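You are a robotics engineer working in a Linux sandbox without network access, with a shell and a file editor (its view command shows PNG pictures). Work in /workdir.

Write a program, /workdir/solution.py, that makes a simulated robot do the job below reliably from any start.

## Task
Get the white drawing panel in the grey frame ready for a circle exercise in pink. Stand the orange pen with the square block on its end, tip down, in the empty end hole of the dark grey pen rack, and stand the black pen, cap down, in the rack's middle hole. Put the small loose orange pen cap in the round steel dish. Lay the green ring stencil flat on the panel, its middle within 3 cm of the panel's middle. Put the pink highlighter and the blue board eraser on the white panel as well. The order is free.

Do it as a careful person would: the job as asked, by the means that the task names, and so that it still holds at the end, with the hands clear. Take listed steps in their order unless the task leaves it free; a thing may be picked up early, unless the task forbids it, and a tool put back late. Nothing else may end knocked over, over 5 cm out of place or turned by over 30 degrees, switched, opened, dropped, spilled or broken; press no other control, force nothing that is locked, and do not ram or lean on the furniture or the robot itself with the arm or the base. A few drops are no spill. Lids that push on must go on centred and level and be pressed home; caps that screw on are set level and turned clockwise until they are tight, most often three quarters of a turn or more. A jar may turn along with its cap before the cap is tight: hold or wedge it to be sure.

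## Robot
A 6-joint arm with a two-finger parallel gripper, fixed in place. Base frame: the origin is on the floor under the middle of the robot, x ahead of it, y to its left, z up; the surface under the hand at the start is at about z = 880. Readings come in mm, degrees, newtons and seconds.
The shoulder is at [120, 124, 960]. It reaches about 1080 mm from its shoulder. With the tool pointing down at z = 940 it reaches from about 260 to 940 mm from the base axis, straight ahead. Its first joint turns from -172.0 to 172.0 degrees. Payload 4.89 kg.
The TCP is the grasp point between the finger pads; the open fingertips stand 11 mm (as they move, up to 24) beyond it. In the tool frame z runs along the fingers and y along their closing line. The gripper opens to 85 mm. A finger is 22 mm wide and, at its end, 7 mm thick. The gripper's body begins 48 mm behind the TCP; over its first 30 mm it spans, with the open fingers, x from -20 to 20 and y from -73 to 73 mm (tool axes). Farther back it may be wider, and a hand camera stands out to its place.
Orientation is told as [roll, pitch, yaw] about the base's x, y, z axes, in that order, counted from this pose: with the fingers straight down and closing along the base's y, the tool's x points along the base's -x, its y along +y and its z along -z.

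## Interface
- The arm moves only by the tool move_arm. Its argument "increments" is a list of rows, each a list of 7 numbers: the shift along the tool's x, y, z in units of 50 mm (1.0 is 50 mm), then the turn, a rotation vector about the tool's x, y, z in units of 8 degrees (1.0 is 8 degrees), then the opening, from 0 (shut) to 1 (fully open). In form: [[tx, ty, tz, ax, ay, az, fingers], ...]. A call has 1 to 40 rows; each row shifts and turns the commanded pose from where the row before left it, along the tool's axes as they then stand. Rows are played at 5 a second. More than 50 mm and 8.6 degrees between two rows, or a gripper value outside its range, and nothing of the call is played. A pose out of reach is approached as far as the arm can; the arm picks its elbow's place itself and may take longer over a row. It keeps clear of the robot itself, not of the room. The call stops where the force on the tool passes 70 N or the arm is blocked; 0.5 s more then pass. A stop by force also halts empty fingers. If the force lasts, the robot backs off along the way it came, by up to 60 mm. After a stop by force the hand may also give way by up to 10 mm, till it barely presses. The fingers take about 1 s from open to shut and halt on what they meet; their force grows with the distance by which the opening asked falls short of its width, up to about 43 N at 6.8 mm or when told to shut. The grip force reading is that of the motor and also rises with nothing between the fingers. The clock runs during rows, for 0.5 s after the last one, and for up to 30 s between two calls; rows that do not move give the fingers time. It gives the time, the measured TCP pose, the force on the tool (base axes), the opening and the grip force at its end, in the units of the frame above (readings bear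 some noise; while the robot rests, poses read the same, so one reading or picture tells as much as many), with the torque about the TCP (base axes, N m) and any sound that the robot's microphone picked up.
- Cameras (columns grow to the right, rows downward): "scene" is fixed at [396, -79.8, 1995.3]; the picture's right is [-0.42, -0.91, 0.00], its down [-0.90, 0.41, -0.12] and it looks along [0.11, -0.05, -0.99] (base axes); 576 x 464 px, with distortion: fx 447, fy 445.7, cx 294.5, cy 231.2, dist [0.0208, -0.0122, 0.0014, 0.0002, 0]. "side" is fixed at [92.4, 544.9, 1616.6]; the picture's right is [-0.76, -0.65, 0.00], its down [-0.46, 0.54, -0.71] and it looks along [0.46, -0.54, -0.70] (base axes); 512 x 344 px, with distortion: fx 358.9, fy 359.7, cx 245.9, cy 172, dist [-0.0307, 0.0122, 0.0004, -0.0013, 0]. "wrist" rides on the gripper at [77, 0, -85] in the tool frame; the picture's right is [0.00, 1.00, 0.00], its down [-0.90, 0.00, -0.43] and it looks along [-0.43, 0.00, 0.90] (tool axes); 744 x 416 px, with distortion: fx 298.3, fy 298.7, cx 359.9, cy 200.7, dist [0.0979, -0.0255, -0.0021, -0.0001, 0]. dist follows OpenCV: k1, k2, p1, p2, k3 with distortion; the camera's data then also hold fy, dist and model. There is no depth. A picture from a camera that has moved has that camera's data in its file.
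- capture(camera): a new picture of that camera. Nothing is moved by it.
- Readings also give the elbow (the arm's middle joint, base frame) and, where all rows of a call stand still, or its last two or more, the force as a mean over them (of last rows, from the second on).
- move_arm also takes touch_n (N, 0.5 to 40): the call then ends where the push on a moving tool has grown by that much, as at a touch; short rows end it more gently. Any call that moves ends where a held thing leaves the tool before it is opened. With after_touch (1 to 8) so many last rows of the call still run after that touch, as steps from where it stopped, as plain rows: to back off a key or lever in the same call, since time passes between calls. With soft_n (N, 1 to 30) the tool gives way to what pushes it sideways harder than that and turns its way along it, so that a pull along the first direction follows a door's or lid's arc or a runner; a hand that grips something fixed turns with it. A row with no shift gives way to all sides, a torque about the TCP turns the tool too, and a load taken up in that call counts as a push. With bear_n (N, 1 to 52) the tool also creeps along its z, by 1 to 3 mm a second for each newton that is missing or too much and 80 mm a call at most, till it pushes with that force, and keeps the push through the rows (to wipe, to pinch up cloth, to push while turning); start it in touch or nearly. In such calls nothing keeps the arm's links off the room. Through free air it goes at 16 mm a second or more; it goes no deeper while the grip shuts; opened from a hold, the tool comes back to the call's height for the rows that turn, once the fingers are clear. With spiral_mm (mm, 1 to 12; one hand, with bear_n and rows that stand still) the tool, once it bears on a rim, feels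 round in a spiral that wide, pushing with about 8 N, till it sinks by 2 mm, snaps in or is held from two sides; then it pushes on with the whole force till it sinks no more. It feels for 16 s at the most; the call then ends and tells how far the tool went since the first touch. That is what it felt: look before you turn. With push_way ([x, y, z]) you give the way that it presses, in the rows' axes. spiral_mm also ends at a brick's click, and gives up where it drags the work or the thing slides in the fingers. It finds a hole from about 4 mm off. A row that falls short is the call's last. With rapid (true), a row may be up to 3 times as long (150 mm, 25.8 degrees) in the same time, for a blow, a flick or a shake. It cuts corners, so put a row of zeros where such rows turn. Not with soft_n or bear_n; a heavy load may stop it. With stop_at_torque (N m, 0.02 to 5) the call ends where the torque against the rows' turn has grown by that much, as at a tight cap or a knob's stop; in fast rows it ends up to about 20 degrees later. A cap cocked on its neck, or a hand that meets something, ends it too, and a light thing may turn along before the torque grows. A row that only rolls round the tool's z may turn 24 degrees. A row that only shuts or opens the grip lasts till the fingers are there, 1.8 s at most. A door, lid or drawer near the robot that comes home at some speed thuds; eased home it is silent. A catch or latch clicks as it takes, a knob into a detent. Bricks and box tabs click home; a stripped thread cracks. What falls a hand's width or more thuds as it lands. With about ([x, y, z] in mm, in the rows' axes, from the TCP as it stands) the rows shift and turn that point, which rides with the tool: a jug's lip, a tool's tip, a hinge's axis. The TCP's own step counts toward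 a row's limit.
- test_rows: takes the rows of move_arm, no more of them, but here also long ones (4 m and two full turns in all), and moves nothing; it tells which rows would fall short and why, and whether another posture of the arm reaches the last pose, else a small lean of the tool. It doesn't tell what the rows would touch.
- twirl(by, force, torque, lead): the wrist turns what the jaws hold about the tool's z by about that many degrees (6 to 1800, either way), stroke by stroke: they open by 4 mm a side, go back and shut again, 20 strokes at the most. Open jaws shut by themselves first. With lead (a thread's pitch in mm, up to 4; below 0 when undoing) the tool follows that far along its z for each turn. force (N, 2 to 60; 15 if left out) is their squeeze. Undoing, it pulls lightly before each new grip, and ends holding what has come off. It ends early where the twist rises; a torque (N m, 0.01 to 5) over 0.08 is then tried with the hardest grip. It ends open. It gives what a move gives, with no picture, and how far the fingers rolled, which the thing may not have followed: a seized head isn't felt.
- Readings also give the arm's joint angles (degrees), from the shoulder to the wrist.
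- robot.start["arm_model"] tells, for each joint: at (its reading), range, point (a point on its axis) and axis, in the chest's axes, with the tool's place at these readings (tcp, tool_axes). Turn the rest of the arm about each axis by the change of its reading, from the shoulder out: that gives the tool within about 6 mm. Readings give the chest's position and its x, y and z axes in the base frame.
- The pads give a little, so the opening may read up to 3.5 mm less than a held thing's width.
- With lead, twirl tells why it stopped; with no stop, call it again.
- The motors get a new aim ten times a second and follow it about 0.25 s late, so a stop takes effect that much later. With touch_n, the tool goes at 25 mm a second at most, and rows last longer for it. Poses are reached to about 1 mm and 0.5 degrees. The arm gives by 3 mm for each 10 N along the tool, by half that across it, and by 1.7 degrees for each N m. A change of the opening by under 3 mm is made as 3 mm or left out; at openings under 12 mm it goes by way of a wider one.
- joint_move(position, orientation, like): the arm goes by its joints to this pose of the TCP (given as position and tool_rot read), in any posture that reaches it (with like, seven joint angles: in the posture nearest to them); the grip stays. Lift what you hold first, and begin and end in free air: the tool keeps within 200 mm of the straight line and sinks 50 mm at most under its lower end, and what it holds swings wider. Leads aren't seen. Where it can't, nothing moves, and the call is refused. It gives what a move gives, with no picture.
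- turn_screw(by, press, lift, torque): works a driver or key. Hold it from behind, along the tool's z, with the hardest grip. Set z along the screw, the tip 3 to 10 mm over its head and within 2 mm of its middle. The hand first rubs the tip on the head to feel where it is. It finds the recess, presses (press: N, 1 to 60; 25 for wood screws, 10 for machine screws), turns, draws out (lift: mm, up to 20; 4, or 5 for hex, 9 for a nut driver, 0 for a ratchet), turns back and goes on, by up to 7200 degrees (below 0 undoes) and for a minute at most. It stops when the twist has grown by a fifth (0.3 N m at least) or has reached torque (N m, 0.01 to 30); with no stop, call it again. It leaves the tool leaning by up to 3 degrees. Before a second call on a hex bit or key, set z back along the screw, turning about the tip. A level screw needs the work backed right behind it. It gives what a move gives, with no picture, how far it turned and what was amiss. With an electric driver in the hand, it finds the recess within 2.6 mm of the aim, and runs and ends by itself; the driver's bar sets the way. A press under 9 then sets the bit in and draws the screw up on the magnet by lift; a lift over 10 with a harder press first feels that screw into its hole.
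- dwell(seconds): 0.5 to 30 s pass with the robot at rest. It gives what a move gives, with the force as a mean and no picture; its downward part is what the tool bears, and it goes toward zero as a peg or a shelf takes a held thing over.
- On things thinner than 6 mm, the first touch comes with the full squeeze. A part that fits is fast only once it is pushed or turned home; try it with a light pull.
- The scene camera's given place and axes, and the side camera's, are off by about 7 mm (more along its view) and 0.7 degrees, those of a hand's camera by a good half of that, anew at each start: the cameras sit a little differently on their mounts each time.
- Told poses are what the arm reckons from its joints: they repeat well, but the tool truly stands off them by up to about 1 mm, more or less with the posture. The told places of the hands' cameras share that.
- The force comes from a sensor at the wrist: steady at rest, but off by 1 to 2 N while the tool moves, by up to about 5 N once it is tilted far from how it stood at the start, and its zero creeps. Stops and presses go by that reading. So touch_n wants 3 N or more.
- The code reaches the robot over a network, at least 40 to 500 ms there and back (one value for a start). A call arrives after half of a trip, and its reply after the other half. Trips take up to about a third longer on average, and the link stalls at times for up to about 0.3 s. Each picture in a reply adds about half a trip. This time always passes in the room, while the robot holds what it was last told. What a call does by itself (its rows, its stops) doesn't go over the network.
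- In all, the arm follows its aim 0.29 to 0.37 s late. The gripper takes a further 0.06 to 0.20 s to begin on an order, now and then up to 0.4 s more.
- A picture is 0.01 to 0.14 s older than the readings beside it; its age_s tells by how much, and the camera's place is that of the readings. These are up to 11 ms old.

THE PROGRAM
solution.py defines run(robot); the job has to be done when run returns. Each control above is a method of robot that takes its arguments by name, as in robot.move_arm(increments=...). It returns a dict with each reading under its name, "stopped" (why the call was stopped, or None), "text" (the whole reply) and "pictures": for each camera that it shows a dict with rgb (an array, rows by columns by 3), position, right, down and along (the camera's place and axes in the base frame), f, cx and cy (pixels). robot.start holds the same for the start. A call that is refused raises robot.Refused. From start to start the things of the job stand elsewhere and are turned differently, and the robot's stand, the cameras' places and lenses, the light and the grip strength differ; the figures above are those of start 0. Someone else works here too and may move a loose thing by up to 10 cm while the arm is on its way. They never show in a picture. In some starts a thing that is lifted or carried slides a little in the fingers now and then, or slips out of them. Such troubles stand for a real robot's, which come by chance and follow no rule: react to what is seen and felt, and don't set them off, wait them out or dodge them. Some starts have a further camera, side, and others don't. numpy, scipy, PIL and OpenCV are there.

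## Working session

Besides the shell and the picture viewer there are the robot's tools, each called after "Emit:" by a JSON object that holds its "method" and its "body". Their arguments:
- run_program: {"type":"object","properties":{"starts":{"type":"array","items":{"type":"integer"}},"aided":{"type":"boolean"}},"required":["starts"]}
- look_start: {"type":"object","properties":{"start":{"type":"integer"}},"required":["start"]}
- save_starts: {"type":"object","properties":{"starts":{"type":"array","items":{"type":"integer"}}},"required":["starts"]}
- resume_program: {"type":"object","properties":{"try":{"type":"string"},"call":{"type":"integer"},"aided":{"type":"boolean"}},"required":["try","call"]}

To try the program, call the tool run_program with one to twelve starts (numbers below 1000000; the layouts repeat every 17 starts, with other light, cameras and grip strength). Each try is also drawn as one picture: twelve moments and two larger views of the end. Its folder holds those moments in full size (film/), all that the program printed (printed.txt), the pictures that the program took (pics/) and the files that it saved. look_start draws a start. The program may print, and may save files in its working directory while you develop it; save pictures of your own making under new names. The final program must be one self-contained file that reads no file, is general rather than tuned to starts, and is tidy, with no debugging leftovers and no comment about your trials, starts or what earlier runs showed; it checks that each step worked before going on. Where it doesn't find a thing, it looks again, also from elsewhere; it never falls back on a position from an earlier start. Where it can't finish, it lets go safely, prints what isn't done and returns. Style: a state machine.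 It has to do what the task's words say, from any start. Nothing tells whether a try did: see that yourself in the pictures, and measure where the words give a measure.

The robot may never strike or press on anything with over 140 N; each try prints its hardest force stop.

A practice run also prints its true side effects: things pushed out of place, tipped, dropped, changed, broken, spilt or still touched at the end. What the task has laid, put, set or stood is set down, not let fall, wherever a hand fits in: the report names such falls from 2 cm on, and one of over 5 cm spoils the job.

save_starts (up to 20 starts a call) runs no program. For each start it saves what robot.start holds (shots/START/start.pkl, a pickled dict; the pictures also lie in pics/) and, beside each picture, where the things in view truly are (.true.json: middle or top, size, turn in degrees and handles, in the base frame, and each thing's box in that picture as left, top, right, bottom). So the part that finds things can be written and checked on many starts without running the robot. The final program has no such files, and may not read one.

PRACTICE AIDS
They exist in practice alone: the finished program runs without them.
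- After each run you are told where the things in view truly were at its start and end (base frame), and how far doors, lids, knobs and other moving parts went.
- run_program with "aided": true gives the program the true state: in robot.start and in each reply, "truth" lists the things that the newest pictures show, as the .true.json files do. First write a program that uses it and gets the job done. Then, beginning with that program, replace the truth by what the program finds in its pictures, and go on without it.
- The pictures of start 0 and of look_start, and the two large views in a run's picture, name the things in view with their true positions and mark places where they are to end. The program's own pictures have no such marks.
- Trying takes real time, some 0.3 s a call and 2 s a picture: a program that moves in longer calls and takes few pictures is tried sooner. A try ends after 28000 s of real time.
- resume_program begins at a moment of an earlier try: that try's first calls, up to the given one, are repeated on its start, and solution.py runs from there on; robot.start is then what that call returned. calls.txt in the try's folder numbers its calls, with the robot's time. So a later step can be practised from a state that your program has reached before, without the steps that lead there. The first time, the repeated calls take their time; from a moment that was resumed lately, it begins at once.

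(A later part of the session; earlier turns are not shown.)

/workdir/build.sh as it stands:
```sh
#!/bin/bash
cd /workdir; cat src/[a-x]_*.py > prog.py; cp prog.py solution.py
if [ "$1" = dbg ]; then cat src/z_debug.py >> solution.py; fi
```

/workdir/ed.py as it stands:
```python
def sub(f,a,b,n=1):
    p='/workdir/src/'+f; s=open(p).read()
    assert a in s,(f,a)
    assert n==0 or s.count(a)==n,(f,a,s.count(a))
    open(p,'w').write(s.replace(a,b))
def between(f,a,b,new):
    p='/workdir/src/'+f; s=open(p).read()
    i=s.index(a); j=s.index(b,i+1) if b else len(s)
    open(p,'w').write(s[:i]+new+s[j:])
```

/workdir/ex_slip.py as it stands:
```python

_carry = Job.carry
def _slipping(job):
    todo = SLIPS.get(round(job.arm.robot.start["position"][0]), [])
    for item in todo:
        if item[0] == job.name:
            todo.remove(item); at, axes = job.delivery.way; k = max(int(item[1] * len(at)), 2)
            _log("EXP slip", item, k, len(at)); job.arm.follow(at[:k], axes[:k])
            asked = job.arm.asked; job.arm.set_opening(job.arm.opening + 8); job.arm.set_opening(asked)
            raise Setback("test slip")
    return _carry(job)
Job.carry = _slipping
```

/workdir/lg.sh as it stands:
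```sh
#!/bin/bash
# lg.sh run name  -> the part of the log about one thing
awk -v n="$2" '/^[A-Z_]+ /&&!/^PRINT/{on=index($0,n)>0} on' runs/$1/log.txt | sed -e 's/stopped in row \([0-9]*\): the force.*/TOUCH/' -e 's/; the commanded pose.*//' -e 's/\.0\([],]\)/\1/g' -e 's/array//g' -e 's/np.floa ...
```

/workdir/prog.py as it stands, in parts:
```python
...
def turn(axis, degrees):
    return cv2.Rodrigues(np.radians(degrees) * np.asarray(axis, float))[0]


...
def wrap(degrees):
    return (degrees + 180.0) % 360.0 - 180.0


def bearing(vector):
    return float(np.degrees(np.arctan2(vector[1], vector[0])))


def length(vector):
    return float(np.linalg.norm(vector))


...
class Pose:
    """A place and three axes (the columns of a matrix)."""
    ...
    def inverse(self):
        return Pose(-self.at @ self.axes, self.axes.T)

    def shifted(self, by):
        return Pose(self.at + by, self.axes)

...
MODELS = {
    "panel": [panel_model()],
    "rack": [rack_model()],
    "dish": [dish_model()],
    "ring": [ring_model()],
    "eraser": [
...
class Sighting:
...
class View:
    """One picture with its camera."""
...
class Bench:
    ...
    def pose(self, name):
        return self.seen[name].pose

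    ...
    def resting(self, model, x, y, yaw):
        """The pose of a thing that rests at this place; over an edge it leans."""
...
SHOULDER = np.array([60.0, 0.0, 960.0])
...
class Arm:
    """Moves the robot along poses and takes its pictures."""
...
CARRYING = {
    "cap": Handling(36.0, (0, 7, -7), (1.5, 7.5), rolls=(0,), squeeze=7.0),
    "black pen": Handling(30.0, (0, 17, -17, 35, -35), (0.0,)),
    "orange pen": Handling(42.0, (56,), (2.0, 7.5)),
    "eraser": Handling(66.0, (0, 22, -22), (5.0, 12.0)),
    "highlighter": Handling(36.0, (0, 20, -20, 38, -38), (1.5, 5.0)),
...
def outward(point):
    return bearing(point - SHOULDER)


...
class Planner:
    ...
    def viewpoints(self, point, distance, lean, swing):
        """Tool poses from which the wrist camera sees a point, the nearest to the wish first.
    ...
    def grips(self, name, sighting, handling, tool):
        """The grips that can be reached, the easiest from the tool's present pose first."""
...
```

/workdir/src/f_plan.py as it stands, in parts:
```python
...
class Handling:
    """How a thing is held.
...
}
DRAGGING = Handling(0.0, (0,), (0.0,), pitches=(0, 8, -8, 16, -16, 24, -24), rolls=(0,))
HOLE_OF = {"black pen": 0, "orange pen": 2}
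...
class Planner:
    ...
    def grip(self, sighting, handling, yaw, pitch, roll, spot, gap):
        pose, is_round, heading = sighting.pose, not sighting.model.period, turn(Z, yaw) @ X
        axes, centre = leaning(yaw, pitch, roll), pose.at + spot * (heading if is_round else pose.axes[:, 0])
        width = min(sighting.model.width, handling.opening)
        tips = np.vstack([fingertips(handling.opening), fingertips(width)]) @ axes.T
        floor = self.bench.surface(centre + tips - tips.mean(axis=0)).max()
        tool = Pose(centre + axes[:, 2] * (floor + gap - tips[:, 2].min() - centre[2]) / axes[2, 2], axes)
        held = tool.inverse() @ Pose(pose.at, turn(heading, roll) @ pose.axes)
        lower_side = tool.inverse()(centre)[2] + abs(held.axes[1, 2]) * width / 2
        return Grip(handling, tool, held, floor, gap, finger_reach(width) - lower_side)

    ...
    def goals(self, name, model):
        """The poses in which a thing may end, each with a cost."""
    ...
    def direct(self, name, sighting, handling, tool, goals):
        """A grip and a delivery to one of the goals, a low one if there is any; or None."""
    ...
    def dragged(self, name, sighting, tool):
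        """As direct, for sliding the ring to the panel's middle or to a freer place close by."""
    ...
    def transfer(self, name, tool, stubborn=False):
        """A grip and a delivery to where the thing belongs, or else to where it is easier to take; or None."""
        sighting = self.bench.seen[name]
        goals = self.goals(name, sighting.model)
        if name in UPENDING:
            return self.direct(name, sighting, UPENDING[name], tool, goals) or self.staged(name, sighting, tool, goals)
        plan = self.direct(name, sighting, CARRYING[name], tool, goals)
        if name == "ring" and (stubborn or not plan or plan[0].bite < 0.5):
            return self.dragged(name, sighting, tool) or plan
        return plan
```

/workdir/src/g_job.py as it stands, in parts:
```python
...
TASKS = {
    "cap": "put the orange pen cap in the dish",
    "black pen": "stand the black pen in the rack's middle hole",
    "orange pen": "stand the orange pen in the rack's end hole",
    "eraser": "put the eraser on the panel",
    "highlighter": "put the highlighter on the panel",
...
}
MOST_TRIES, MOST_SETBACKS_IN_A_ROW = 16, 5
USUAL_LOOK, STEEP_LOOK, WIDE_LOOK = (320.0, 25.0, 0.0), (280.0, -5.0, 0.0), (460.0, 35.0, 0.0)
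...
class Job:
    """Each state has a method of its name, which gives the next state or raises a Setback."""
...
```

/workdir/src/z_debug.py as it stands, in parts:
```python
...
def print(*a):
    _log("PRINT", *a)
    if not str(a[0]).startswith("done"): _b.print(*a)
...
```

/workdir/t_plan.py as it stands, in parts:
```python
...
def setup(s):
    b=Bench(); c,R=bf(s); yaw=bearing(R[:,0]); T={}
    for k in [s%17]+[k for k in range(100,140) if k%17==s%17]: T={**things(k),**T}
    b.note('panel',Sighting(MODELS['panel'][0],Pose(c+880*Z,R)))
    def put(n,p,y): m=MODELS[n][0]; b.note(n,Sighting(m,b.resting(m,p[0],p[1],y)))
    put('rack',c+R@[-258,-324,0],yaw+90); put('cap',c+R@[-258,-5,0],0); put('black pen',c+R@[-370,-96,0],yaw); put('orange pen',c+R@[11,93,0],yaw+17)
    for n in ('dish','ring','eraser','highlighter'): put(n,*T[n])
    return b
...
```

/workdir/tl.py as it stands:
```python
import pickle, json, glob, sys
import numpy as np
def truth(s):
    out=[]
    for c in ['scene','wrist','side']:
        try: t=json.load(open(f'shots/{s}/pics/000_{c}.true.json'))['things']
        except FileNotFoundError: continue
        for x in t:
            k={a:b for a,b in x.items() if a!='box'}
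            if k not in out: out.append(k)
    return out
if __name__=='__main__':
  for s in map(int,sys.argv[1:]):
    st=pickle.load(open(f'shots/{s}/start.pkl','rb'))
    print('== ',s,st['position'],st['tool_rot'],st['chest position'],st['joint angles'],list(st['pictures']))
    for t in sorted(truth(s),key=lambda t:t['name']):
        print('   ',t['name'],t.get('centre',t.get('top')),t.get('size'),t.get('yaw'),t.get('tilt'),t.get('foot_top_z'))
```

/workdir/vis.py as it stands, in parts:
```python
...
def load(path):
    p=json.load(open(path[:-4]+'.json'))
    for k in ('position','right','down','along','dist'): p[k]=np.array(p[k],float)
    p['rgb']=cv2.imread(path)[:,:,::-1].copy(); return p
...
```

```bash
cd /workdir; export OMP_NUM_THREADS=1 OPENBLAS_NUM_THREADS=1; cat > t_far.py <<'E'
from t_plan import *
s=int(sys.argv[1]); b=setup(s); st=pickle.load(open(f'shots/{s}/start.pkl','rb'))
class R: start=st
tool=Arm(R).tool; P=Planner(b,tool.inverse()@View(st['pictures']['wrist']).told); pl=b.pose('panel')
for n in ('eraser','highlighter'):
    keep={k:b.seen.pop(k) for k in ('eraser','highlighter') if k in b.seen}
    m=MODELS[n][0]; d=pl((100,-380,0))-SHOULDER; d[2]=0; d/=length(d)
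    print(n)
    for r in range(880,1060,20):
        p=SHOULDER+r*d; row=''
        for y in range(0,180,15):
            b.seen[n]=Sighting(m,b.resting(m,p[0],p[1],bearing(d)+y))
            vp=next(P.viewpoints(p*(1,1,0)+880*Z,320,25,0),None)
            g=vp and next(P.grips(n,b.seen[n],CARRYING[n],vp),None)
            row+=' noview' if not vp else '    --  ' if not g else f' {np.degrees(np.arccos(-g.tool.axes[2,2])):3.0f}/{np.degrees(np.arcsin(abs(g.tool.axes[2,1]))):2.0f} '
        print(r,round(length(p[:2])),round(length((p-(120,124,0))[:2])),row,flush=True)
E
(python t_far.py 8 > o1.txt & python t_far.py 13 > o2.txt; wait); cat o1.txt o2.txt; python - <<'E'
from t_plan import *
for s in range(17):
    b=setup(s); print(s,[ (round(length(b.pose(n).at[:2])),round(length((b.pose(n).at-SHOULDER)[:2])),round(length((b.pose(n).at-(120,124,0))[:2])),round((b.pose(n).yaw-outward(b.pose(n).at))%180)) for n in ('eraser','highlighter','ring')])
E
```

```text
eraser
880 937 877   12/ 0   12/ 0   12/ 0   12/ 0   12/ 0   12/ 0   10/10   12/ 0   12/ 0   12/ 0   12/ 0   12/ 0 
900 957 897   12/ 0   12/ 0   12/ 0   12/ 0   12/ 0   24/ 0   10/10   24/ 0   12/ 0   12/ 0   12/ 0   12/ 0 
920 977 916   12/ 0   12/ 0   12/ 0   24/ 0   24/ 0   10/10   10/10   10/10   24/ 0   12/ 0   12/ 0   12/ 0 
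940 997 936   24/ 0   24/ 0   24/ 0   24/ 0   36/ 0   16/10   20/20   16/10   36/ 0   24/ 0   24/ 0   24/ 0 
960 1017 956   24/ 0   24/ 0   24/ 0   24/ 0   36/ 0   20/20   20/20   20/20   36/ 0   36/ 0   24/ 0   24/ 0 
980 1037 976   24/ 0   24/ 0   36/ 0   36/ 0   26/10   23/20     --    23/20   26/10   36/ 0   36/ 0   24/ 0 
1000 1057 996   36/ 0   36/ 0   36/ 0   36/ 0   37/10   41/20     --    41/20   37/10   36/ 0   36/ 0   36/ 0 
1020 1077 1015   36/ 0   36/ 0   37/10   31/20   31/20     --      --      --    31/20   37/10   36/ 0   36/ 0 
1040 1097 1035   36/ 0   37/10   31/20   31/20     --      --      --      --      --    31/20   31/20   37/10 
highlighter
880 937 877   12/ 0   12/ 0   12/ 0   12/ 0   12/ 0   12/ 0   10/10   12/ 0   12/ 0   12/ 0   12/ 0   12/ 0 
900 957 897   12/ 0   12/ 0   12/ 0   12/ 0   12/ 0   24/ 0   10/10   24/ 0   12/ 0   12/ 0   12/ 0   12/ 0 
920 977 916   12/ 0   12/ 0   12/ 0   12/ 0   24/ 0   10/10   10/10   10/10   24/ 0   12/ 0   12/ 0   12/ 0 
940 997 936   24/ 0   24/ 0   24/ 0   24/ 0   16/10   16/10   20/20   16/10   16/10   24/ 0   24/ 0   24/ 0 
960 1017 956   24/ 0   24/ 0   24/ 0   24/ 0   36/ 0   20/20   20/20   20/20   36/ 0   24/ 0   24/ 0   24/ 0 
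980 1037 976   24/ 0   24/ 0   24/ 0   36/ 0   26/10   20/20     --    20/20   26/10   36/ 0   24/ 0   24/ 0 
1000 1057 996   24/ 0   24/ 0   24/ 0   36/ 0   23/20   31/20     --    31/20   23/20   36/ 0   36/ 0   24/ 0 
1020 1077 1015   36/ 0   24/ 0   36/ 0   36/ 0   31/20     --      --      --    31/20   37/10   36/ 0   36/ 0 
1040 1097 1035   36/ 0   37/10   31/20   31/20     --      --      --      --      --    31/20   37/10   36/ 0 
eraser
880 905 976   12/ 0   12/ 0   12/ 0   12/ 0   12/ 0   12/ 0   10/10   12/ 0   12/ 0   12/ 0   12/ 0   12/ 0 
900 925 996   12/ 0   12/ 0   12/ 0   12/ 0   12/ 0   24/ 0   10/10   24/ 0   12/ 0   12/ 0   12/ 0   12/ 0 
920 945 1016   12/ 0   12/ 0   12/ 0   24/ 0   24/ 0   10/10   10/10   10/10   24/ 0   12/ 0   12/ 0   12/ 0 
940 965 1036   24/ 0   24/ 0   24/ 0   24/ 0   36/ 0   16/10   20/20   16/10   36/ 0   24/ 0   24/ 0   24/ 0 
960 985 1056   24/ 0   24/ 0   24/ 0   24/ 0   36/ 0   20/20   20/20   20/20   36/ 0   36/ 0   24/ 0   24/ 0 
980 1005 1076   24/ 0   24/ 0   24/ 0   36/ 0   26/10   23/20     --    23/20   26/10   36/ 0   36/ 0   24/ 0 
1000 1025 1096   24/ 0   24/ 0   36/ 0   26/10   37/10   41/20     --    41/20   37/10   36/ 0   36/ 0   36/ 0 
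1020 1045 1116   37/10   26/10   36/ 0   31/20   31/20     --      --      --    31/20   37/10   37/10   36/ 0 
1040 1065 1136   37/10   41/20   31/20   31/20     --      --      --      --      --    31/20   31/20   36/ 0 
highlighter
880 905 976   12/ 0   12/ 0   12/ 0   12/ 0   12/ 0   12/ 0   10/10   12/ 0   12/ 0   12/ 0   12/ 0   12/ 0 
900 925 996   12/ 0   12/ 0   12/ 0   12/ 0   12/ 0   24/ 0   10/10   24/ 0   12/ 0   12/ 0   12/ 0   12/ 0 
920 945 1016   12/ 0   12/ 0   12/ 0   12/ 0   24/ 0   10/10   10/10   10/10   24/ 0   12/ 0   12/ 0   12/ 0 
940 965 1036   24/ 0   24/ 0   24/ 0   24/ 0   16/10   16/10   20/20   16/10   16/10   24/ 0   24/ 0   24/ 0 
960 985 1056   24/ 0   24/ 0   24/ 0   24/ 0   36/ 0   20/20   20/20   20/20   36/ 0   24/ 0   24/ 0   24/ 0 
980 1005 1076   24/ 0   24/ 0   24/ 0   36/ 0   26/10   20/20     --    20/20   26/10   36/ 0   24/ 0   24/ 0 
1000 1025 1096   24/ 0   24/ 0   24/ 0   36/ 0   23/20   31/20     --    31/20   23/20   36/ 0   36/ 0   24/ 0 
1020 1045 1116   24/ 0   24/ 0   36/ 0   37/10   31/20     --      --      --    31/20   37/10   36/ 0   24/ 0 
1040 1065 1136   37/10   26/10   31/20   31/20     --      --      --      --      --    31/20   37/10   36/ 0 
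0 [(695, 637, 627, 0), (929, 874, 881, 80), (621, 585, 663, 98)]
1 [(967, 909, 895, 155), (778, 721, 722, 137), (832, 797, 875, 84)]
2 [(931, 875, 875, 172), (874, 815, 792, 25), (832, 794, 865, 122)]
3 [(845, 787, 771, 147), (702, 646, 651, 19), (647, 612, 693, 180)]
4 [(834, 779, 788, 137), (839, 781, 769, 164), (755, 717, 790, 178)]
5 [(945, 888, 883, 4), (722, 665, 665, 65), (761, 731, 820, 82)]
6 [(833, 818, 930, 71), (907, 880, 974, 56), (758, 756, 882, 134)]
7 [(666, 643, 747, 94), (846, 827, 932, 98), (609, 609, 738, 137)]
8 [(1018, 962, 959, 179), (721, 662, 641, 35), (805, 768, 840, 61)]
9 [(938, 907, 991, 110), (877, 858, 964, 42), (687, 682, 807, 86)]
10 [(872, 816, 817, 88), (785, 726, 702, 31), (776, 739, 814, 117)]
11 [(976, 920, 919, 128), (742, 686, 689, 52), (767, 731, 808, 165)]
12 [(936, 880, 878, 86), (795, 743, 765, 44), (657, 618, 689, 96)]
13 [(874, 850, 949, 57), (830, 800, 887, 10), (728, 720, 841, 18)]
14 [(939, 908, 993, 103), (736, 707, 799, 102), (641, 645, 776, 11)]
15 [(779, 730, 768, 163), (838, 785, 805, 122), (708, 681, 777, 118)]
16 [(934, 880, 888, 125), (774, 715, 692, 11), (655, 621, 703, 0)]
```

```bash
cd /workdir; grep -H "left the tool" runs/0*/printed.txt | grep -v ":ring" | cut -c6-110; ls -d runs/01[5-9]* runs/02[35678]* | wc -l; grep -H -v "^done\|^ring" runs/01[5-9]*/printed.txt runs/02[35678]*/printed.txt | grep -v "left the tool\|test slip" | cut -c6-120 | head -50
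```

```text
003_start0/printed.txt:go [ 394.8 -447.7  935.7] None | 97.7 [394.6, -447.4, 928.4] [-0.1, -0.1, 0.2] F [
010_start3/printed.txt:eraser, carry: stopped in row 14: the held thing left the tool; the commanded pose
014_start0/printed.txt:<run_path>.Setback: stopped in row 3: the held thing left the tool; the commanded 
019_start9/printed.txt:black pen, carry: stopped in row 9: the held thing left the tool; the commanded po
020_start0/printed.txt:<run_path>.Setback: stopped in row 3: the held thing left the tool; the commanded 
021_start0/printed.txt:<run_path>.Setback: stopped in row 4: the held thing left the tool; the commanded 
025_start11/printed.txt:black pen, carry: stopped in row 5: the held thing left the tool; the commanded p
025_start14/printed.txt:eraser, carry: stopped in row 5: the held thing left the tool; the commanded pose
025_start3/printed.txt:black pen, carry: stopped in row 6: the held thing left the tool; the commanded po
027_start205/printed.txt:black pen, carry: stopped in row 10: the held thing left the tool; the commanded
028_start217/printed.txt:cap, carry: stopped in row 18: the held thing left the tool; the commanded pose 
59
015_start14/printed.txt:Traceback (most recent call last):
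015_start14/printed.txt:  File "<frozen runpy>", line 203, in _run_module_as_main
015_start14/printed.txt:  File "<frozen runpy>", line 88, in _run_code
015_start14/printed.txt:    got = runpy.run_path("solution.py")["run"](Robot())
015_start14/printed.txt:  File "solution.py", line 1487, in run
015_start14/printed.txt:    job = Job(robot); job.swing_to(-65); arm = job.arm; arm.go(start)
015_start14/printed.txt:                      ~~~~~~~~~~~~^^^^^
015_start14/printed.txt:  File "solution.py", line 1454, in swing_to
015_start14/printed.txt:    self.arm.follow(*Move(self.arm.tool, parked(yaw)).way(arc))
015_start14/printed.txt:    ~~~~~~~~~~~~~~~^^^^^^^^^^^^^^^^^^^^^^^^^^^^^^^^^^^^^^^^^^^^
015_start14/printed.txt:  File "solution.py", line 919, in follow
015_start14/printed.txt:    raise Setback("the arm fell short of a pose")
015_start14/printed.txt:<run_path>.Setback: the arm fell short of a pose
016_start126/printed.txt:swung 11.4
016_start13/printed.txt:swung 11.8
016_start14/printed.txt:swung 12.2
016_start14/printed.txt:480 897 -98.1 [-114.3    7.2  121.1] endz 1139 margin [-7.3]
016_start14/printed.txt:480 1000 -98.1 [-114.3   -0.5  111.9] endz 1242 margin [-7.6]
016_start14/printed.txt:480 1100 -98.1 [-114.3   -3.9  100. ] endz 1342 margin [-9.3]
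016_start14/printed.txt:560 897 -96.2 [-110.1   17.   108.4] endz 1139 margin [-3.1]
016_start14/printed.txt:560 1000 -100.0 [-113.8   10.3  100. ] endz 1242 margin [-6.8]
016_start14/printed.txt:560 1100 -100.0 [-113.8    7.3   88.5] endz 1342 margin [-6.8]
016_start14/printed.txt:645 897 -98.1 [-110.1   27.1   93.5] endz 1139 margin [-3.1]
016_start14/printed.txt:645 1000 -96.2 [-108.2   21.5   85.3] endz 1242 margin [-1.2]
016_start14/printed.txt:645 1100 -96.2 [-108.2   19.1   73.7] endz 1342 margin [-1.2]
016_start14/printed.txt:720 897 -102.8 [-113.5   36.2   78.5] endz 1139 margin [-3.4]
016_start14/printed.txt:720 1000 -100.9 [-111.7   31.7   70. ] endz 1242 margin [-3.8]
016_start14/printed.txt:720 1100 -100.9 [-111.7   30.5   57.2] endz 1342 margin [-4.4]
016_start14/printed.txt:800 897 -113.1 [-122.8   47.3   58.9] endz 1139 margin [-10.8]
016_start14/printed.txt:800 1000 -109.4 [-119.    44.4   48.8] endz 1242 margin [-7.]
016_start14/printed.txt:800 1100 -111.2 [-120.9   46.2   30.9] endz 1342 margin [-8.9]
016_start14/printed.txt:would fall short: row 6 (row 6: the arm would meet the robot's body; short by 12.0 mm and 1
017_start4/printed.txt:black pen, insert: the pen does not go into its hole
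017_start4/printed.txt:orange pen, set_down: something is in its place
017_start4/printed.txt:orange pen, set_down: something is in its place
017_start4/printed.txt:orange pen, set_down: something is in its place
017_start4/printed.txt:orange pen, set_down: something is in its place
017_start4/printed.txt:orange pen, set_down: something is in its place
017_start4/printed.txt:orange pen, set_down: something is in its place
017_start4/printed.txt:orange pen, set_down: something is in its place
017_start4/printed.txt:orange pen, set_down: something is in its place
017_start4/printed.txt:orange pen, set_down: something is in its place
017_start4/printed.txt:orange pen, set_down: something is in its place
017_start4/printed.txt:NOT done: stand the orange pen in the rack's end hole
017_start6/printed.txt:eraser, grasp: the fingers met something on their way down
017_start9/printed.txt:orange pen, insert: the pen does not go into its hole
018_start10/printed.txt:EXP ring [-55, 0] ok {'ring': 1} 27
018_start10/printed.txt:EXP ring [-70, 0] ok {'ring': 1} 27
018_start10/printed.txt:EXP ring [-82, 0] ok {'ring': 2} 28
```

```bash
cd /workdir; python - <<'E'
from ed import *
sub('g_job.py','MOST_TRIES, MOST_SETBACKS_IN_A_ROW = 16, 5','MOST_TRIES, MOST_SETBACKS_IN_A_ROW = 24, 5')
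E
./build.sh dbg; cat ex_slip.py >> solution.py; cat >> solution.py <<'E'
SLIPS = {530: [("cap", 1.0), ("eraser", 1.0), ("highlighter", 0.92)], 388: [("cap", 0.9), ("eraser", 0.85), ("highlighter", 1.0)]}
_run = run
def run(robot):
    x = round(robot.start["position"][0])
    for k in ("black pen", "orange pen", "ring"): TASKS.pop(k)
    Job_init = Job.calibrate
    def cal(job):
        r = Job_init(job)
        return r
    if x == 447:
        TASKS.pop("cap")
        for k in ("eraser", "highlighter"): CARRYING[k] = replace(CARRYING[k], rolls=(20, -20), pitches=(0, 24, -24))
    if x == 430:
        TASKS.pop("cap")
        for k in ("eraser", "highlighter"): CARRYING[k] = replace(CARRYING[k], rolls=(20, -20), pitches=(36, -36))
    if x in (530, 388, 447, 430):
        TASKS.update({"orange pen": "op"}); order = sorted(TASKS, key=lambda k: k != "orange pen"); old = dict(TASKS); TASKS.clear(); TASKS.update({k: old[k] for k in order})
    _run(robot)
E
```

```text
(no output)
```

Emit:
{"method": "run_program", "body": {"starts": [0,1,8,11], "aided": true}}

```text
start 0: the program ran to its end; ended at 482 s after 184 calls; force stops 0; side effects: none; picture: runs/029_start0/film.png
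truly, at the start (base frame, mm): pen middle [809.0, 167.0, 894.0], turned 107.0 degrees; pen rack first hole top [540.0, -166.0, 886.0], turned -90.0 degrees; worn pen middle [432.0, -22.0, 886.0], turned -90.0 degrees; pen cap middle [540.0, 69.0, 893.0], turned -90.0 degrees; steel parts dish middle [440.0, 237.0, 901.0], turned -44.0 degrees; circle stencil middle [397.0, -478.0, 881.0], turned 43.0 degrees; white drawing panel top [798.0, 74.0, 885.0], turned -90.0 degrees; highlighter middle [857.0, -358.0, 888.0], turned 56.0 degrees; board eraser middle [674.0, -170.0, 894.0], turned 165.0 degrees; pen middle [540.0, -208.0, 961.0], turned -86.0 degrees; pen middle [540.0, -292.0, 961.0], turned -88.0 degrees; pen rack middle [540.0, -250.0, 914.0], turned -90.0 degrees; pen middle [540.0, -334.0, 961.0], turned -93.0 degrees; pen cap middle [369.0, -23.0, 885.0], turned -90.0 degrees; white drawing panel middle [798.0, 67.0, 884.0], turned -90.0 degrees; drawing frame middle [800.0, 75.0, 883.0], turned -90.0 degrees
truly, at the end (base frame, mm): pen middle [542.0, -169.0, 954.0], turned 90.0 degrees; pen rack first hole top [540.0, -166.0, 886.0], turned -90.0 degrees; worn pen middle [432.0, -22.0, 886.0], turned -90.0 degrees; pen cap middle [439.0, 233.0, 900.0], turned -60.0 degrees; steel parts dish middle [440.0, 237.0, 901.0], turned -44.0 degrees; circle stencil middle [397.0, -478.0, 881.0], turned 43.0 degrees; white drawing panel top [798.0, 74.0, 885.0], turned -90.0 degrees; highlighter middle [794.0, 154.0, 893.0], turned 1.0 degrees; board eraser middle [802.0, -6.0, 899.0], turned -180.0 degrees; pen middle [540.0, -208.0, 961.0], turned -86.0 degrees; pen cap middle [369.0, -23.0, 885.0], turned -90.0 degrees; pen middle [540.0, -292.0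, 961.0], turned -88.0 degrees; pen rack middle [540.0, -250.0, 914.0], turned -90.0 degrees; pen middle [540.0, -334.0, 961.0], turned -93.0 degrees; white drawing panel middle [798.0, 67.0, 884.0], turned -90.0 degrees; drawing frame middle [800.0, 75.0, 883.0], turned -90.0 degrees
truly, parts that move: wavy front clamp lever turns from 0 (shut) to 90 (open) degrees: -0 at the start, -0 to -0 on the way, -0 at the end; main switch turns from 0 (shut) to 90 (open) degrees: 90 at the start, 90 to 90 on the way, 90 at the end; light knob turns from 0 (shut) to 90 (open) degrees: 90 at the start, 90 to 90 on the way, 90 at the end; wavy rear clamp lever turns from 0 (shut) to 90 (open) degrees: -0 at the start, -0 to -0 on the way, -0 at the end; spiral front clamp lever turns from 0 (shut) to 90 (open) degrees: -0 at the start, -0 to -0 on the way, -0 at the end; pen drawer slides from 0 (shut) to 400 (open) mm: 0 at the start, 0 to 0 on the way, 0 at the end; wand switch slides from 0 (shut) to 8 (open) mm: 0 at the start, 0 to 0 on the way, 0 at the end; spiral rear clamp lever turns from 0 (shut) to 90 (open) degrees: -0 at the start, -0 to -0 on the way, -0 at the end
orange pen, approach: there is no clear way to move it
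cap, carry: test slip
eraser, carry: test slip
eraser, reach: the fingers met something on their way down
highlighter, approach: there is no clear way to move it
highlighter, carry: test slip

start 1: the program ran to its end; ended at 424 s after 175 calls; force stops 0; side effects: none; picture: runs/029_start1/film.png
truly, at the start (base frame, mm): pen middle [809.0, 117.0, 894.0], turned 107.0 degrees; pen rack first hole top [540.0, -216.0, 886.0], turned -90.0 degrees; worn pen middle [432.0, -72.0, 886.0], turned -90.0 degrees; pen rack third hole top [540.0, -300.0, 886.0], turned -90.0 degrees; pen cap middle [540.0, 19.0, 893.0], turned -90.0 degrees; steel parts dish middle [555.0, 199.0, 901.0], turned -93.0 degrees; circle stencil middle [504.0, -662.0, 881.0], turned -152.0 degrees; white drawing panel top [798.0, 24.0, 885.0], turned -90.0 degrees; highlighter middle [736.0, -252.0, 888.0], turned -63.0 degrees; board eraser middle [936.0, -243.0, 894.0], turned -41.0 degrees; pen middle [540.0, -384.0, 961.0], turned -93.0 degrees; pen middle [540.0, -342.0, 961.0], turned -88.0 degrees; pen middle [540.0, -258.0, 961.0], turned -86.0 degrees; pen rack middle [540.0, -300.0, 914.0], turned -90.0 degrees; light knob middle [354.0, -370.0, 785.0], turned to 90.0 degrees (shut 0.0, open 90.0); main switch middle [356.0, -270.0, 785.0], turned to 90.0 degrees (shut 0.0, open 90.0)
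truly, at the end (base frame, mm): pen middle [543.0, -214.0, 954.0], turned 91.0 degrees; pen rack first hole top [540.0, -216.0, 886.0], turned -90.0 degrees; worn pen middle [432.0, -72.0, 886.0], turned -90.0 degrees; pen rack third hole top [540.0, -300.0, 886.0], turned -90.0 degrees; pen cap middle [557.0, 201.0, 907.0], turned -81.0 degrees; steel parts dish middle [555.0, 199.0, 901.0], turned -93.0 degrees; circle stencil middle [504.0, -662.0, 881.0], turned -152.0 degrees; white drawing panel top [798.0, 24.0, 885.0], turned -90.0 degrees; highlighter middle [791.0, 104.0, 893.0], turned 1.0 degrees; board eraser middle [800.0, -55.0, 899.0], turned 0.0 degrees; pen middle [540.0, -258.0, 961.0], turned -86.0 degrees; pen cap middle [369.0, -73.0, 885.0], turned -90.0 degrees; wavy front clamp lever middle [691.0, 215.0, 894.0], turned to -0.0 degrees (shut 0.0, open 90.0); white drawing panel middle [798.0, 18.0, 884.0], turned -90.0 degrees; wavy contour stand middle [719.0, 246.0, 1019.0], turned -135.0 degrees; drawing frame middle [800.0, 25.0, 883.0], turned -90.0 degrees
truly, parts that move: light knob turns from 0 (shut) to 90 (open) degrees: 90 at the start, 90 to 90 on the way, 90 at the end; main switch turns from 0 (shut) to 90 (open) degrees: 90 at the start, 90 to 90 on the way, 90 at the end; wavy front clamp lever turns from 0 (shut) to 90 (open) degrees: -0 at the start, -0 to -0 on the way, -0 at the end; wavy rear clamp lever turns from 0 (shut) to 90 (open) degrees: -0 at the start, -0 to -0 on the way, -0 at the end; spiral front clamp lever turns from 0 (shut) to 90 (open) degrees: -0 at the start, -0 to -0 on the way, -0 at the end; pen drawer slides from 0 (shut) to 400 (open) mm: 0 at the start, 0 to 0 on the way, 0 at the end; spiral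 rear clamp lever turns from 0 (shut) to 90 (open) degrees: -0 at the start, -0 to -0 on the way, -0 at the end
orange pen, approach: there is no clear way to move it
cap, carry: test slip
eraser, carry: test slip
highlighter, approach: there is no clear way to move it
highlighter, carry: test slip

start 8: the program ran to its end; ended at 141 s after 47 calls; force stops 0; side effects: none; picture: runs/029_start8/film.png
truly, at the start (base frame, mm): pen middle [809.0, 167.0, 894.0], turned 107.0 degrees; worn pen middle [432.0, -22.0, 886.0], turned -90.0 degrees; pen cap middle [540.0, 69.0, 893.0], turned -90.0 degrees; steel parts dish middle [553.0, 389.0, 901.0], turned -90.0 degrees; circle stencil middle [518.0, -616.0, 881.0], turned -172.0 degrees; white drawing panel top [798.0, 74.0, 885.0], turned -90.0 degrees; highlighter middle [710.0, -127.0, 888.0], turned 24.0 degrees; board eraser middle [961.0, -337.0, 894.0], turned -22.0 degrees; pen middle [540.0, -334.0, 961.0], turned -93.0 degrees; pen middle [540.0, -292.0, 961.0], turned -88.0 degrees; pen middle [540.0, -208.0, 961.0], turned -86.0 degrees; pen rack middle [540.0, -250.0, 914.0], turned -90.0 degrees; pen cap middle [369.0, -23.0, 885.0], turned -90.0 degrees
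truly, at the end (base frame, mm): pen middle [809.0, 167.0, 894.0], turned 107.0 degrees; pen rack first hole top [540.0, -166.0, 886.0], turned -90.0 degrees; worn pen middle [432.0, -22.0, 886.0], turned -90.0 degrees; pen cap middle [540.0, 69.0, 893.0], turned -90.0 degrees; steel parts dish middle [553.0, 389.0, 901.0], turned -90.0 degrees; circle stencil middle [518.0, -616.0, 881.0], turned -172.0 degrees; white drawing panel top [798.0, 74.0, 885.0], turned -90.0 degrees; highlighter middle [710.0, -127.0, 888.0], turned 24.0 degrees; board eraser middle [802.0, -6.0, 899.0], turned 1.0 degrees; pen middle [540.0, -208.0, 961.0], turned -86.0 degrees; pen cap middle [369.0, -23.0, 885.0], turned -90.0 degrees; pen middle [540.0, -292.0, 961.0], turned -88.0 degrees; pen rack middle [540.0, -250.0, 914.0], turned -90.0 degrees; pen middle [540.0, -334.0, 961.0], turned -93.0 degrees; white drawing panel middle [798.0, 67.0, 884.0], turned -90.0 degrees; drawing frame middle [800.0, 75.0, 883.0], turned -90.0 degrees
truly, parts that move: wavy front clamp lever turns from 0 (shut) to 90 (open) degrees: -0 at the start, -0 to -0 on the way, -0 at the end; wavy rear clamp lever turns from 0 (shut) to 90 (open) degrees: -0 at the start, -0 to -0 on the way, -0 at the end; spiral front clamp lever turns from 0 (shut) to 90 (open) degrees: -0 at the start, -0 to -0 on the way, -0 at the end; spiral rear clamp lever turns from 0 (shut) to 90 (open) degrees: -0 at the start, -0 to -0 on the way, -0 at the end; wand switch slides from 0 (shut) to 8 (open) mm: 0 at the start, 0 to 0 on the way, 0 at the end
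orange pen, approach: there is no clear way to move it
highlighter, approach: there is no clear way to move it
orange pen, approach: there is no clear way to move it
highlighter, approach: there is no clear way to move it
NOT done: op
NOT done: put the highlighter on the panel

start 11: the program ran to its end; ended at 820 s after 309 calls; force stops 0; side effects: none; picture: runs/029_start11/film.png
truly, at the start (base frame, mm): pen middle [809.0, 217.0, 894.0], turned 107.0 degrees; pen rack first hole top [540.0, -116.0, 886.0], turned -90.0 degrees; worn pen middle [432.0, 28.0, 886.0], turned -90.0 degrees; pen rack third hole top [540.0, -200.0, 886.0], turned -90.0 degrees; pen cap middle [540.0, 119.0, 893.0], turned -90.0 degrees; steel parts dish middle [500.0, 366.0, 901.0], turned -57.0 degrees; circle stencil middle [477.0, -601.0, 881.0], turned -70.0 degrees; white drawing panel top [798.0, 124.0, 885.0], turned -90.0 degrees; highlighter middle [700.0, -247.0, 888.0], turned -149.0 degrees; board eraser middle [917.0, -334.0, 894.0], turned 107.0 degrees; pen cap middle [369.0, 27.0, 885.0], turned -90.0 degrees; wavy front clamp lever middle [691.0, 315.0, 894.0], turned to -0.0 degrees (shut 0.0, open 90.0); wavy contour stand middle [719.0, 346.0, 1019.0], turned -135.0 degrees; pen middle [540.0, -158.0, 961.0], turned -86.0 degrees
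truly, at the end (base frame, mm): pen middle [809.0, 217.0, 894.0], turned 107.0 degrees; pen rack first hole top [540.0, -116.0, 886.0], turned -90.0 degrees; worn pen middle [432.0, 28.0, 886.0], turned -90.0 degrees; pen rack third hole top [540.0, -200.0, 886.0], turned -90.0 degrees; pen cap middle [540.0, 119.0, 893.0], turned -90.0 degrees; steel parts dish middle [500.0, 366.0, 901.0], turned -57.0 degrees; circle stencil middle [477.0, -601.0, 881.0], turned -70.0 degrees; white drawing panel top [798.0, 124.0, 885.0], turned -90.0 degrees; highlighter middle [709.0, -243.0, 889.0], turned -149.0 degrees; board eraser middle [917.0, -334.0, 894.0], turned 107.0 degrees; pen middle [540.0, -158.0, 961.0], turned -86.0 degrees; pen middle [540.0, -242.0, 961.0], turned -88.0 degrees; pen rack middle [540.0, -200.0, 914.0], turned -90.0 degrees; pen cap middle [369.0, 27.0, 885.0], turned -90.0 degrees; pen middle [540.0, -284.0, 961.0], turned -93.0 degrees; white drawing panel middle [798.0, 117.0, 884.0], turned -90.0 degrees
truly, parts that move: wavy front clamp lever turns from 0 (shut) to 90 (open) degrees: -0 at the start, -0 to -0 on the way, -0 at the end; wavy rear clamp lever turns from 0 (shut) to 90 (open) degrees: -0 at the start, -0 to -0 on the way, -0 at the end; wand switch slides from 0 (shut) to 8 (open) mm: 0 at the start, 0 to 0 on the way, 0 at the end
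orange pen, approach: there is no clear way to move it
eraser, approach: there is no clear way to move it
highlighter, grasp: it is not in the fingers
highlighter, grasp: it is not in the fingers
highlighter, grasp: it is not in the fingers
highlighter, grasp: it is not in the fingers
highlighter, grasp: it is not in the fingers
highlighter, grasp: it is not in the fingers
highlighter, grasp: it is not in the fingers
highlighter, grasp: it is not in the fingers
highlighter, grasp: it is not in the fingers
highlighter, grasp: it is not in the fingers
highlighter, grasp: it is not in the fingers
highlighter, grasp: it is not in the fingers
highlighter, grasp: it is not in the fingers
highlighter, grasp: it is not in the fingers
highlighter, grasp: it is not in the fingers
highlighter, grasp: it is not in the fingers
highlighter, recover: stopped in row 2: the held thing left the tool; the commanded pose is now the measured one
highlighter, grasp: it is not in the fingers
highlighter, grasp: it is not in the fingers
highlighter, grasp: it is not in the fingers
highlighter, grasp: it is not in the fingers
highlighter, grasp: it is not in the fingers
highlighter, grasp: it is not in the fingers
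highlighter, grasp: it is not in the fingers
orange pen, approach: there is no clear way to move it
eraser, approach: there is no clear way to move it
NOT done: op
NOT done: put the eraser on the panel
NOT done: put the highlighter on the panel
```

```bash
cd /workdir; ./lg.sh 029_start11 highlighter | head -42 | cut -c1-170; grep -A1 "^GRASP highl" runs/029_start11/log.txt | grep -o "o=.*" | tr '\n' '|'; echo; ./lg.sh 029_start8 eraser | head -30 | cut -c1-170
```

```text
FIND highlighter
mv t=82.0 n=9 [584.8, -208.2, 1077.1] [0.2, -25, -21.6] F[-1.5, -0.4, 0] o=85.0/85 g=0.1  
PIC 12 wrist t=82.0
search highlighter r=224 1.0s [(0.78, [694, -250, 889], 31), (0.78, [694, -250, 889], 31), (0.78, [694, -250, 889], 31)] true-est [ 5.5  2.5 -0.8]
APPROACH highlighter
plan 1.9s (([ 648.4, -289.5,  917.4]), ([ 36. ,  54.1, -76. ]), 5, 'goal', ([800.6,  41.3, 893.8]), 24)
mv t=89.6 n=16 [610.1, -347.3, 997.8] [23.8, -33.5, 17.4] F[-1.8, 1.5, -0.9] o=85.0/85 g=0.1  
PIC 13 wrist t=89.6
search highlighter r=130 0.7s [(0.86, [695, -251, 889], 32), (0.86, [695, -251, 889], 32), (0.86, [695, -251, 889], 32)] true-est [ 5.   4.3 -0.8]
plan 1.3s (([ 649.2, -291.7,  917.4]), ([ 35.6,  54.4, -76. ]), 5, 'goal', ([800.6,  41.3, 893.8]), 23)
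REACH highlighter
mv t=94.0 n=3 [610.1, -347.3, 997.8] [23.8, -33.5, 17.4] F[-1.9, 1.4, -0.9] o=36.3/36 g=0.1  
mv t=96.1 n=6 [649.8, -291.5, 953.4] [24.4, -33.8, 17.7] F[-2.1, 1.2, -1] o=36.3/36 g=0.0  
mv t=99.7 n=14 touch [649.4, -291.4, 917.7] [24.4, -33.8, 17.7] F[-2, 1.5, -0.7] o=36.3/36 g=0.0  
GRASP highlighter
mv t=101.8 n=3 [649.3, -291.4, 917.7] [24.4, -33.8, 17.7] F[-2.1, 1.1, -1.3] o=0.0/0 g=27.3  
PRINT highlighter, grasp: it is not in the fingers
RECOVER highlighter
mv t=103.0 n=2 [649.3, -291.4, 917.8] [24.4, -33.8, 17.7] F[-2.5, 1.2, -1.1] o=0.0/0 g=27.8  
mv t=104.8 n=3 [649.4, -291.4, 917.8] [24.4, -33.8, 17.7] F[-2.2, 0.8, -1] o=24.2/24 g=0.1  
mv t=106.6 n=5 [625.8, -326.2, 967.1] [24.5, -33.5, 17.5] F[-1.6, 1.2, -1.2] o=24.2/24 g=0.1  
mv t=108.9 n=3 [625.7, -326.5, 967] [24.5, -33.5, 17.5] F[-1.7, 0.6, -1.1] o=85.0/85 g=0.0  
FIND highlighter
mv t=113.5 n=18 [592, -210.6, 1077] [0.1, -25.1, -21.6] F[-1.4, -1, 0.3] o=85.0/85 g=0.2  
PIC 14 wrist t=113.5
search highlighter r=224 0.7s [(0.79, [696, -248, 889], 32), (0.79, [696, -248, 889], 32), (0.79, [696, -248, 889], 32)] true-est [5.1 1.3 0.2]
APPROACH highlighter
plan 1.3s (([ 650.2, -288.7,  917.4]), ([ 35.5,  54.4, -76. ]), 5, 'goal', ([800.6,  41.3, 893.8]), 25)
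mv t=120.1 n=16 [612.8, -345.4, 997.7] [24, -33.4, 17.4] F[-2, 1.1, -0.2] o=85.0/85 g=0.2  
PIC 15 wrist t=120.1
search highlighter r=130 0.9s [(0.85, [696, -251, 889], 31), (0.85, [696, -251, 889], 31), (0.85, [696, -251, 889], 31)] true-est [5.1 4.  0.2]
plan 1.2s (([ 650. , -291.3,  917.4]), ([ 35.7,  54.3, -76. ]), 5, 'goal', ([800.6,  41.3, 893.8]), 23)
REACH highlighter
mv t=124.7 n=3 [612.8, -345.4, 997.7] [24, -33.4, 17.5] F[-1.5, 1.2, 0] o=36.3/36 g=0.1  
mv t=126.8 n=6 [650, -290.5, 953.4] [24, -33.4, 18] F[-1.9, 0.4, -0.8] o=36.3/36 g=0.1  
mv t=130.4 n=14 touch [649.7, -290.7, 918.4] [24, -33.4, 18] F[-1, 1.2, -0.9] o=36.3/36 g=0.0  
GRASP highlighter
mv t=132.5 n=3 [649.7, -290.8, 918.4] [24.4, -33.7, 17.7] F[-2.2, 1, -1.3] o=0.0/0 g=27.5  
PRINT highlighter, grasp: it is not in the fingers
RECOVER highlighter
mv t=133.7 n=2 [649.7, -290.8, 918.4] [24.4, -33.7, 17.7] F[-1.8, 0.6, -1.1] o=0.0/0 g=27.0  
mv t=135.8 n=3 [649.7, -290.8, 918.4] [24.4, -33.7, 17.7] F[-2, 0.5, -1.3] o=24.2/24 g=0.0  
o=0.0/0 g=27.3  |o=0.0/0 g=27.5  |o=0.0/0 g=25.2  |o=0.0/0 g=27.5  |o=0.0/0 g=23.8  |o=0.0/0 g=25.6  |o=0.0/0 g=24.0  |o=0.0/0 g=25.3  |o=0.0/0 g=24.3  |o=0.0/0 g=23.4  |o=0.0/0 g=27.4  |o=0.0/0 g=23.6  |o=0.0/0 g=23.9  |o=0.0/0 g=23.9  |o=0.0/0 g=27.2  |o=0.0/0 g=24.0  |o=0.0/0 g=23.8  |o=0.0/0 g=26.4  |o=0.0/0 g=27.5  |o=0.0/0 g=27.8  |o=0.0/0 g=26.1  |o=0.0/0 g=23.9  |o=0.0/0 g=23.7  |
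FIND eraser
mv t=76.0 n=14 [863.2, -303.9, 1078.6] [-0.3, -25, -20.7] F[-0.2, 0.6, -1.1] o=85.1/85 g=0.0  
PIC 11 wrist t=76.0
search eraser r=224 1.6s [(0.94, [960, -339, 896], 158), (0.94, [960, -339, 896], 158), (0.94, [960, -339, 896], 158)] true-est [ 0.8  2.1 -1.5]
APPROACH eraser
plan 0.9s (([ 952.9, -326.8,  919.6]), ([ 26. , -44.2, -85.8]), 5, 'goal', ([801.8,  -8.2, 900.5]), 22)
mv t=81.0 n=7 [925.5, -280, 1009.7] [-21.6, -22.7, -13.6] F[0.2, -0.2, -0.6] o=85.1/85 g=0.1  
PIC 12 wrist t=81.0
search eraser r=130 1.2s [(0.97, [961, -339, 896], 158), (0.97, [961, -339, 896], 158), (0.58, [950, -334, 896], 158)] true-est [-0.1  2.  -1.5]
plan 0.9s (([ 954. , -326.6,  919.6]), ([ 25.7, -44.4, -85.8]), 5, 'goal', ([801.8,  -8.2, 900.5]), 22)
REACH eraser
mv t=85.0 n=3 [925.4, -280.1, 1009.7] [-21.6, -22.7, -13.6] F[0.1, -0.3, -0.5] o=66.4/66 g=0.1  
mv t=86.8 n=5 [953.8, -326.5, 955.3] [-22, -22.2, -13.5] F[0.7, -0.1, -0.4] o=66.4/66 g=0.0  
mv t=90.3 n=14 touch [953.6, -326.7, 918.9] [-22, -22.2, -13.5] F[0.5, -0.3, -0.2] o=66.4/66 g=0.1  
GRASP eraser
mv t=92.3 n=3 [953.4, -326.9, 919.3] [-21.6, -22.4, -13.7] F[0.4, -0.3, 0.3] o=47.7/0 g=33.8  
CARRY eraser
mv t=97.6 n=23 [791, -8.3, 958] [0.4, -24.1, 0.1] F[-0.1, 0.5, -1.2] o=47.7/0 g=33.6  
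SET_DOWN eraser
mv t=100.5 n=15 touch [791.2, -8.1, 931.4] [0.4, -24.2, 0.1] F[-0.2, 0.6, 0.2] o=47.7/0 g=33.1 TOUCH
RELEASE eraser
mv t=102.2 n=3 [791.3, -8.2, 931.4] [0.4, -24.2, 0.1] F[-0.2, 0.4, -0.5] o=60.0/60 g=0.2  
mv t=104.0 n=5 [764.5, -8.2, 990.6] [0.4, -24.2, 0.1] F[-0.1, 0.3, -1.4] o=60.0/60 g=0.2  
mv t=105.7 n=3 [764.5, -8.2, 990.6] [0.4, -24.2, 0.1] F[-0.1, 0.3, -1.3] o=85.1/85 g=0.1  
FIND eraser
mv t=107.7 n=6 [691.3, -6.7, 1078.1] [0, -24.8, -0.3] F[0, 0.3, -0.9] o=85.1/85 g=0.0  
PIC 13 wrist t=107.7
search eraser r=224 1.2s [(0.96, [802, -8, 901], 1), (0.96, [802, -8, 901], 1), (0.96, [802, -8, 901], 1)] true-est [ 0.4  1.6 -1.5]
CHOOSE eraser
FIND eraser
```

```bash
cd /workdir; export OMP_NUM_THREADS=1 OPENBLAS_NUM_THREADS=1; python - <<'E'
from ed import *
sub('f_plan.py','''DRAGGING = Handling(''','''# The highlighter is slim enough to swing into line between pads that shut on it askew.
ASKEW = Handling(64.0, (0, 20, -20), (1.5,), turns=(30, -30, 45, -45, 150, -150, 135, -135), rolls=(0,))
DRAGGING = Handling(''')
sub('f_plan.py','''        held = tool.inverse() @ Pose(pose.at, turn(heading, roll) @ pose.axes)
''','''        into_line = turn(Z, 0 if is_round else wrap(2 * (yaw - pose.yaw)) / 2)
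        squeezed = Pose(centre, turn(heading, roll) @ into_line) @ pose.shifted(-centre)
        held = tool.inverse() @ squeezed
''')
sub('f_plan.py','''        if name == "ring" and (stubborn or not plan or plan[0].bite < 0.5):
            return self.dragged(name, sighting, tool) or plan
        return plan
''','''        doubtful = stubborn or not plan or plan[0].bite < 0.5
        if doubtful and name == "ring":
            return self.dragged(name, sighting, tool) or plan
        if doubtful and name == "highlighter":
            return self.direct(name, sighting, ASKEW, tool, goals) or plan
        return plan
''')
E
./build.sh; cat > t_far2.py <<'E'
from t_plan import *
s=int(sys.argv[1]); b=setup(s); st=pickle.load(open(f'shots/{s}/start.pkl','rb'))
class R: start=st
tool=Arm(R).tool; P=Planner(b,tool.inverse()@View(st['pictures']['wrist']).told); pl=b.pose('panel')
for k in ('cap','black pen','orange pen','eraser'): b.seen[k].pose=min(P.goals(k,b.seen[k].model),key=lambda g:g[1])[0]
n='highlighter'
m=MODELS[n][0]; d=pl((100,-380,0))-SHOULDER; d[2]=0; d/=length(d)
for r in range(900,1060,20):
    p=SHOULDER+r*d; row=''
    for y in range(45,136,15):
        b.seen[n]=Sighting(m,b.resting(m,p[0],p[1],bearing(d)+y))
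        vp=next(P.viewpoints(p*(1,1,0)+880*Z,320,25,0),None)
        g=P.transfer(n,vp); g=g and g[0]
        row+='       --     ' if not g else f' {np.degrees(np.arccos(-g.tool.axes[2,2])):3.0f}/{np.degrees(np.arcsin(abs(g.tool.axes[2,1]))):2.0f}{"A" if g.handling is ASKEW else " "} b{g.bite:4.1f}'
    print(r,row,flush=True)
E
(python t_far2.py 8 > o1.txt & python t_far2.py 13 > o2.txt; wait); cat o1.txt o2.txt
```

```text
900   12/ 0  b 4.8  12/ 0  b 4.8  24/ 0  b 2.8  10/10  b 4.1  24/ 0  b 2.8  12/ 0  b 4.8  12/ 0  b 4.8
920   12/ 0  b 4.8  24/ 0  b 2.8  10/10  b 4.1  10/10  b 4.1  10/10  b 4.1  24/ 0  b 2.8  12/ 0  b 4.8
940   24/ 0  b 2.8  16/10  b 1.9  16/10  b 1.9  24/ 0A b 2.8  16/10  b 1.9  16/10  b 1.9  24/ 0  b 2.8
960   24/ 0  b 2.8  16/10  b 1.9  24/ 0A b 2.8  24/ 0A b 2.8  24/ 0A b 2.8  16/10  b 1.9  24/ 0  b 2.8
980   24/ 0  b 2.8  24/ 0A b 2.8  24/ 0A b 2.8       --       24/ 0A b 2.8  24/ 0A b 2.8  24/ 0  b 2.8
1000   24/ 0A b 2.8  24/ 0A b 2.8  31/20  b-5.3       --       31/20  b-5.3  24/ 0A b 2.8  24/ 0A b 2.8
1020   31/20  b-5.3  31/20  b-5.3       --            --            --       31/20  b-5.3  31/20  b-5.3
1040   31/20  b-5.3       --            --            --            --            --       31/20  b-5.3
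900   12/ 0  b 4.8  12/ 0  b 4.8  24/ 0  b 2.8  10/10  b 4.1  24/ 0  b 2.8  12/ 0  b 4.8  12/ 0  b 4.8
920   12/ 0  b 4.8  24/ 0  b 2.8  10/10  b 4.1  10/10  b 4.1  10/10  b 4.1  24/ 0  b 2.8  12/ 0  b 4.8
940   24/ 0  b 2.8  16/10  b 1.9  16/10  b 1.9  24/ 0A b 2.8  16/10  b 1.9  16/10  b 1.9  24/ 0  b 2.8
960   24/ 0  b 2.8  16/10  b 1.9  24/ 0A b 2.8  24/ 0A b 2.8  24/ 0A b 2.8  16/10  b 1.9  24/ 0  b 2.8
980   24/ 0  b 2.8  24/ 0A b 2.8  24/ 0A b 2.8       --       24/ 0A b 2.8  24/ 0A b 2.8  24/ 0  b 2.8
1000   24/ 0A b 2.8  24/ 0A b 2.8  31/20  b-5.3       --       31/20  b-5.3  24/ 0A b 2.8  24/ 0A b 2.8
1020   37/10  b-3.2  31/20  b-5.3       --            --            --       31/20  b-5.3  37/10  b-3.2
1040   31/20  b-5.3       --            --            --            --            --       31/20  b-5.3
```

```bash
cd /workdir; ./build.sh dbg; cat >> solution.py <<'E'
_run = run
def run(robot):
    x = round(robot.start["position"][0])
    for k in list(TASKS):
        if k != "highlighter": TASKS.pop(k)
    turns = (30, -30, 150, -150) if x == 447 else (45, -45, 135, -135)
    CARRYING["highlighter"] = replace(ASKEW, turns=turns, pitches=(24, -24), spots=(0,) if x != 530 else (20, -20))
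    _run(robot)
E
```

```text
(no output)
```

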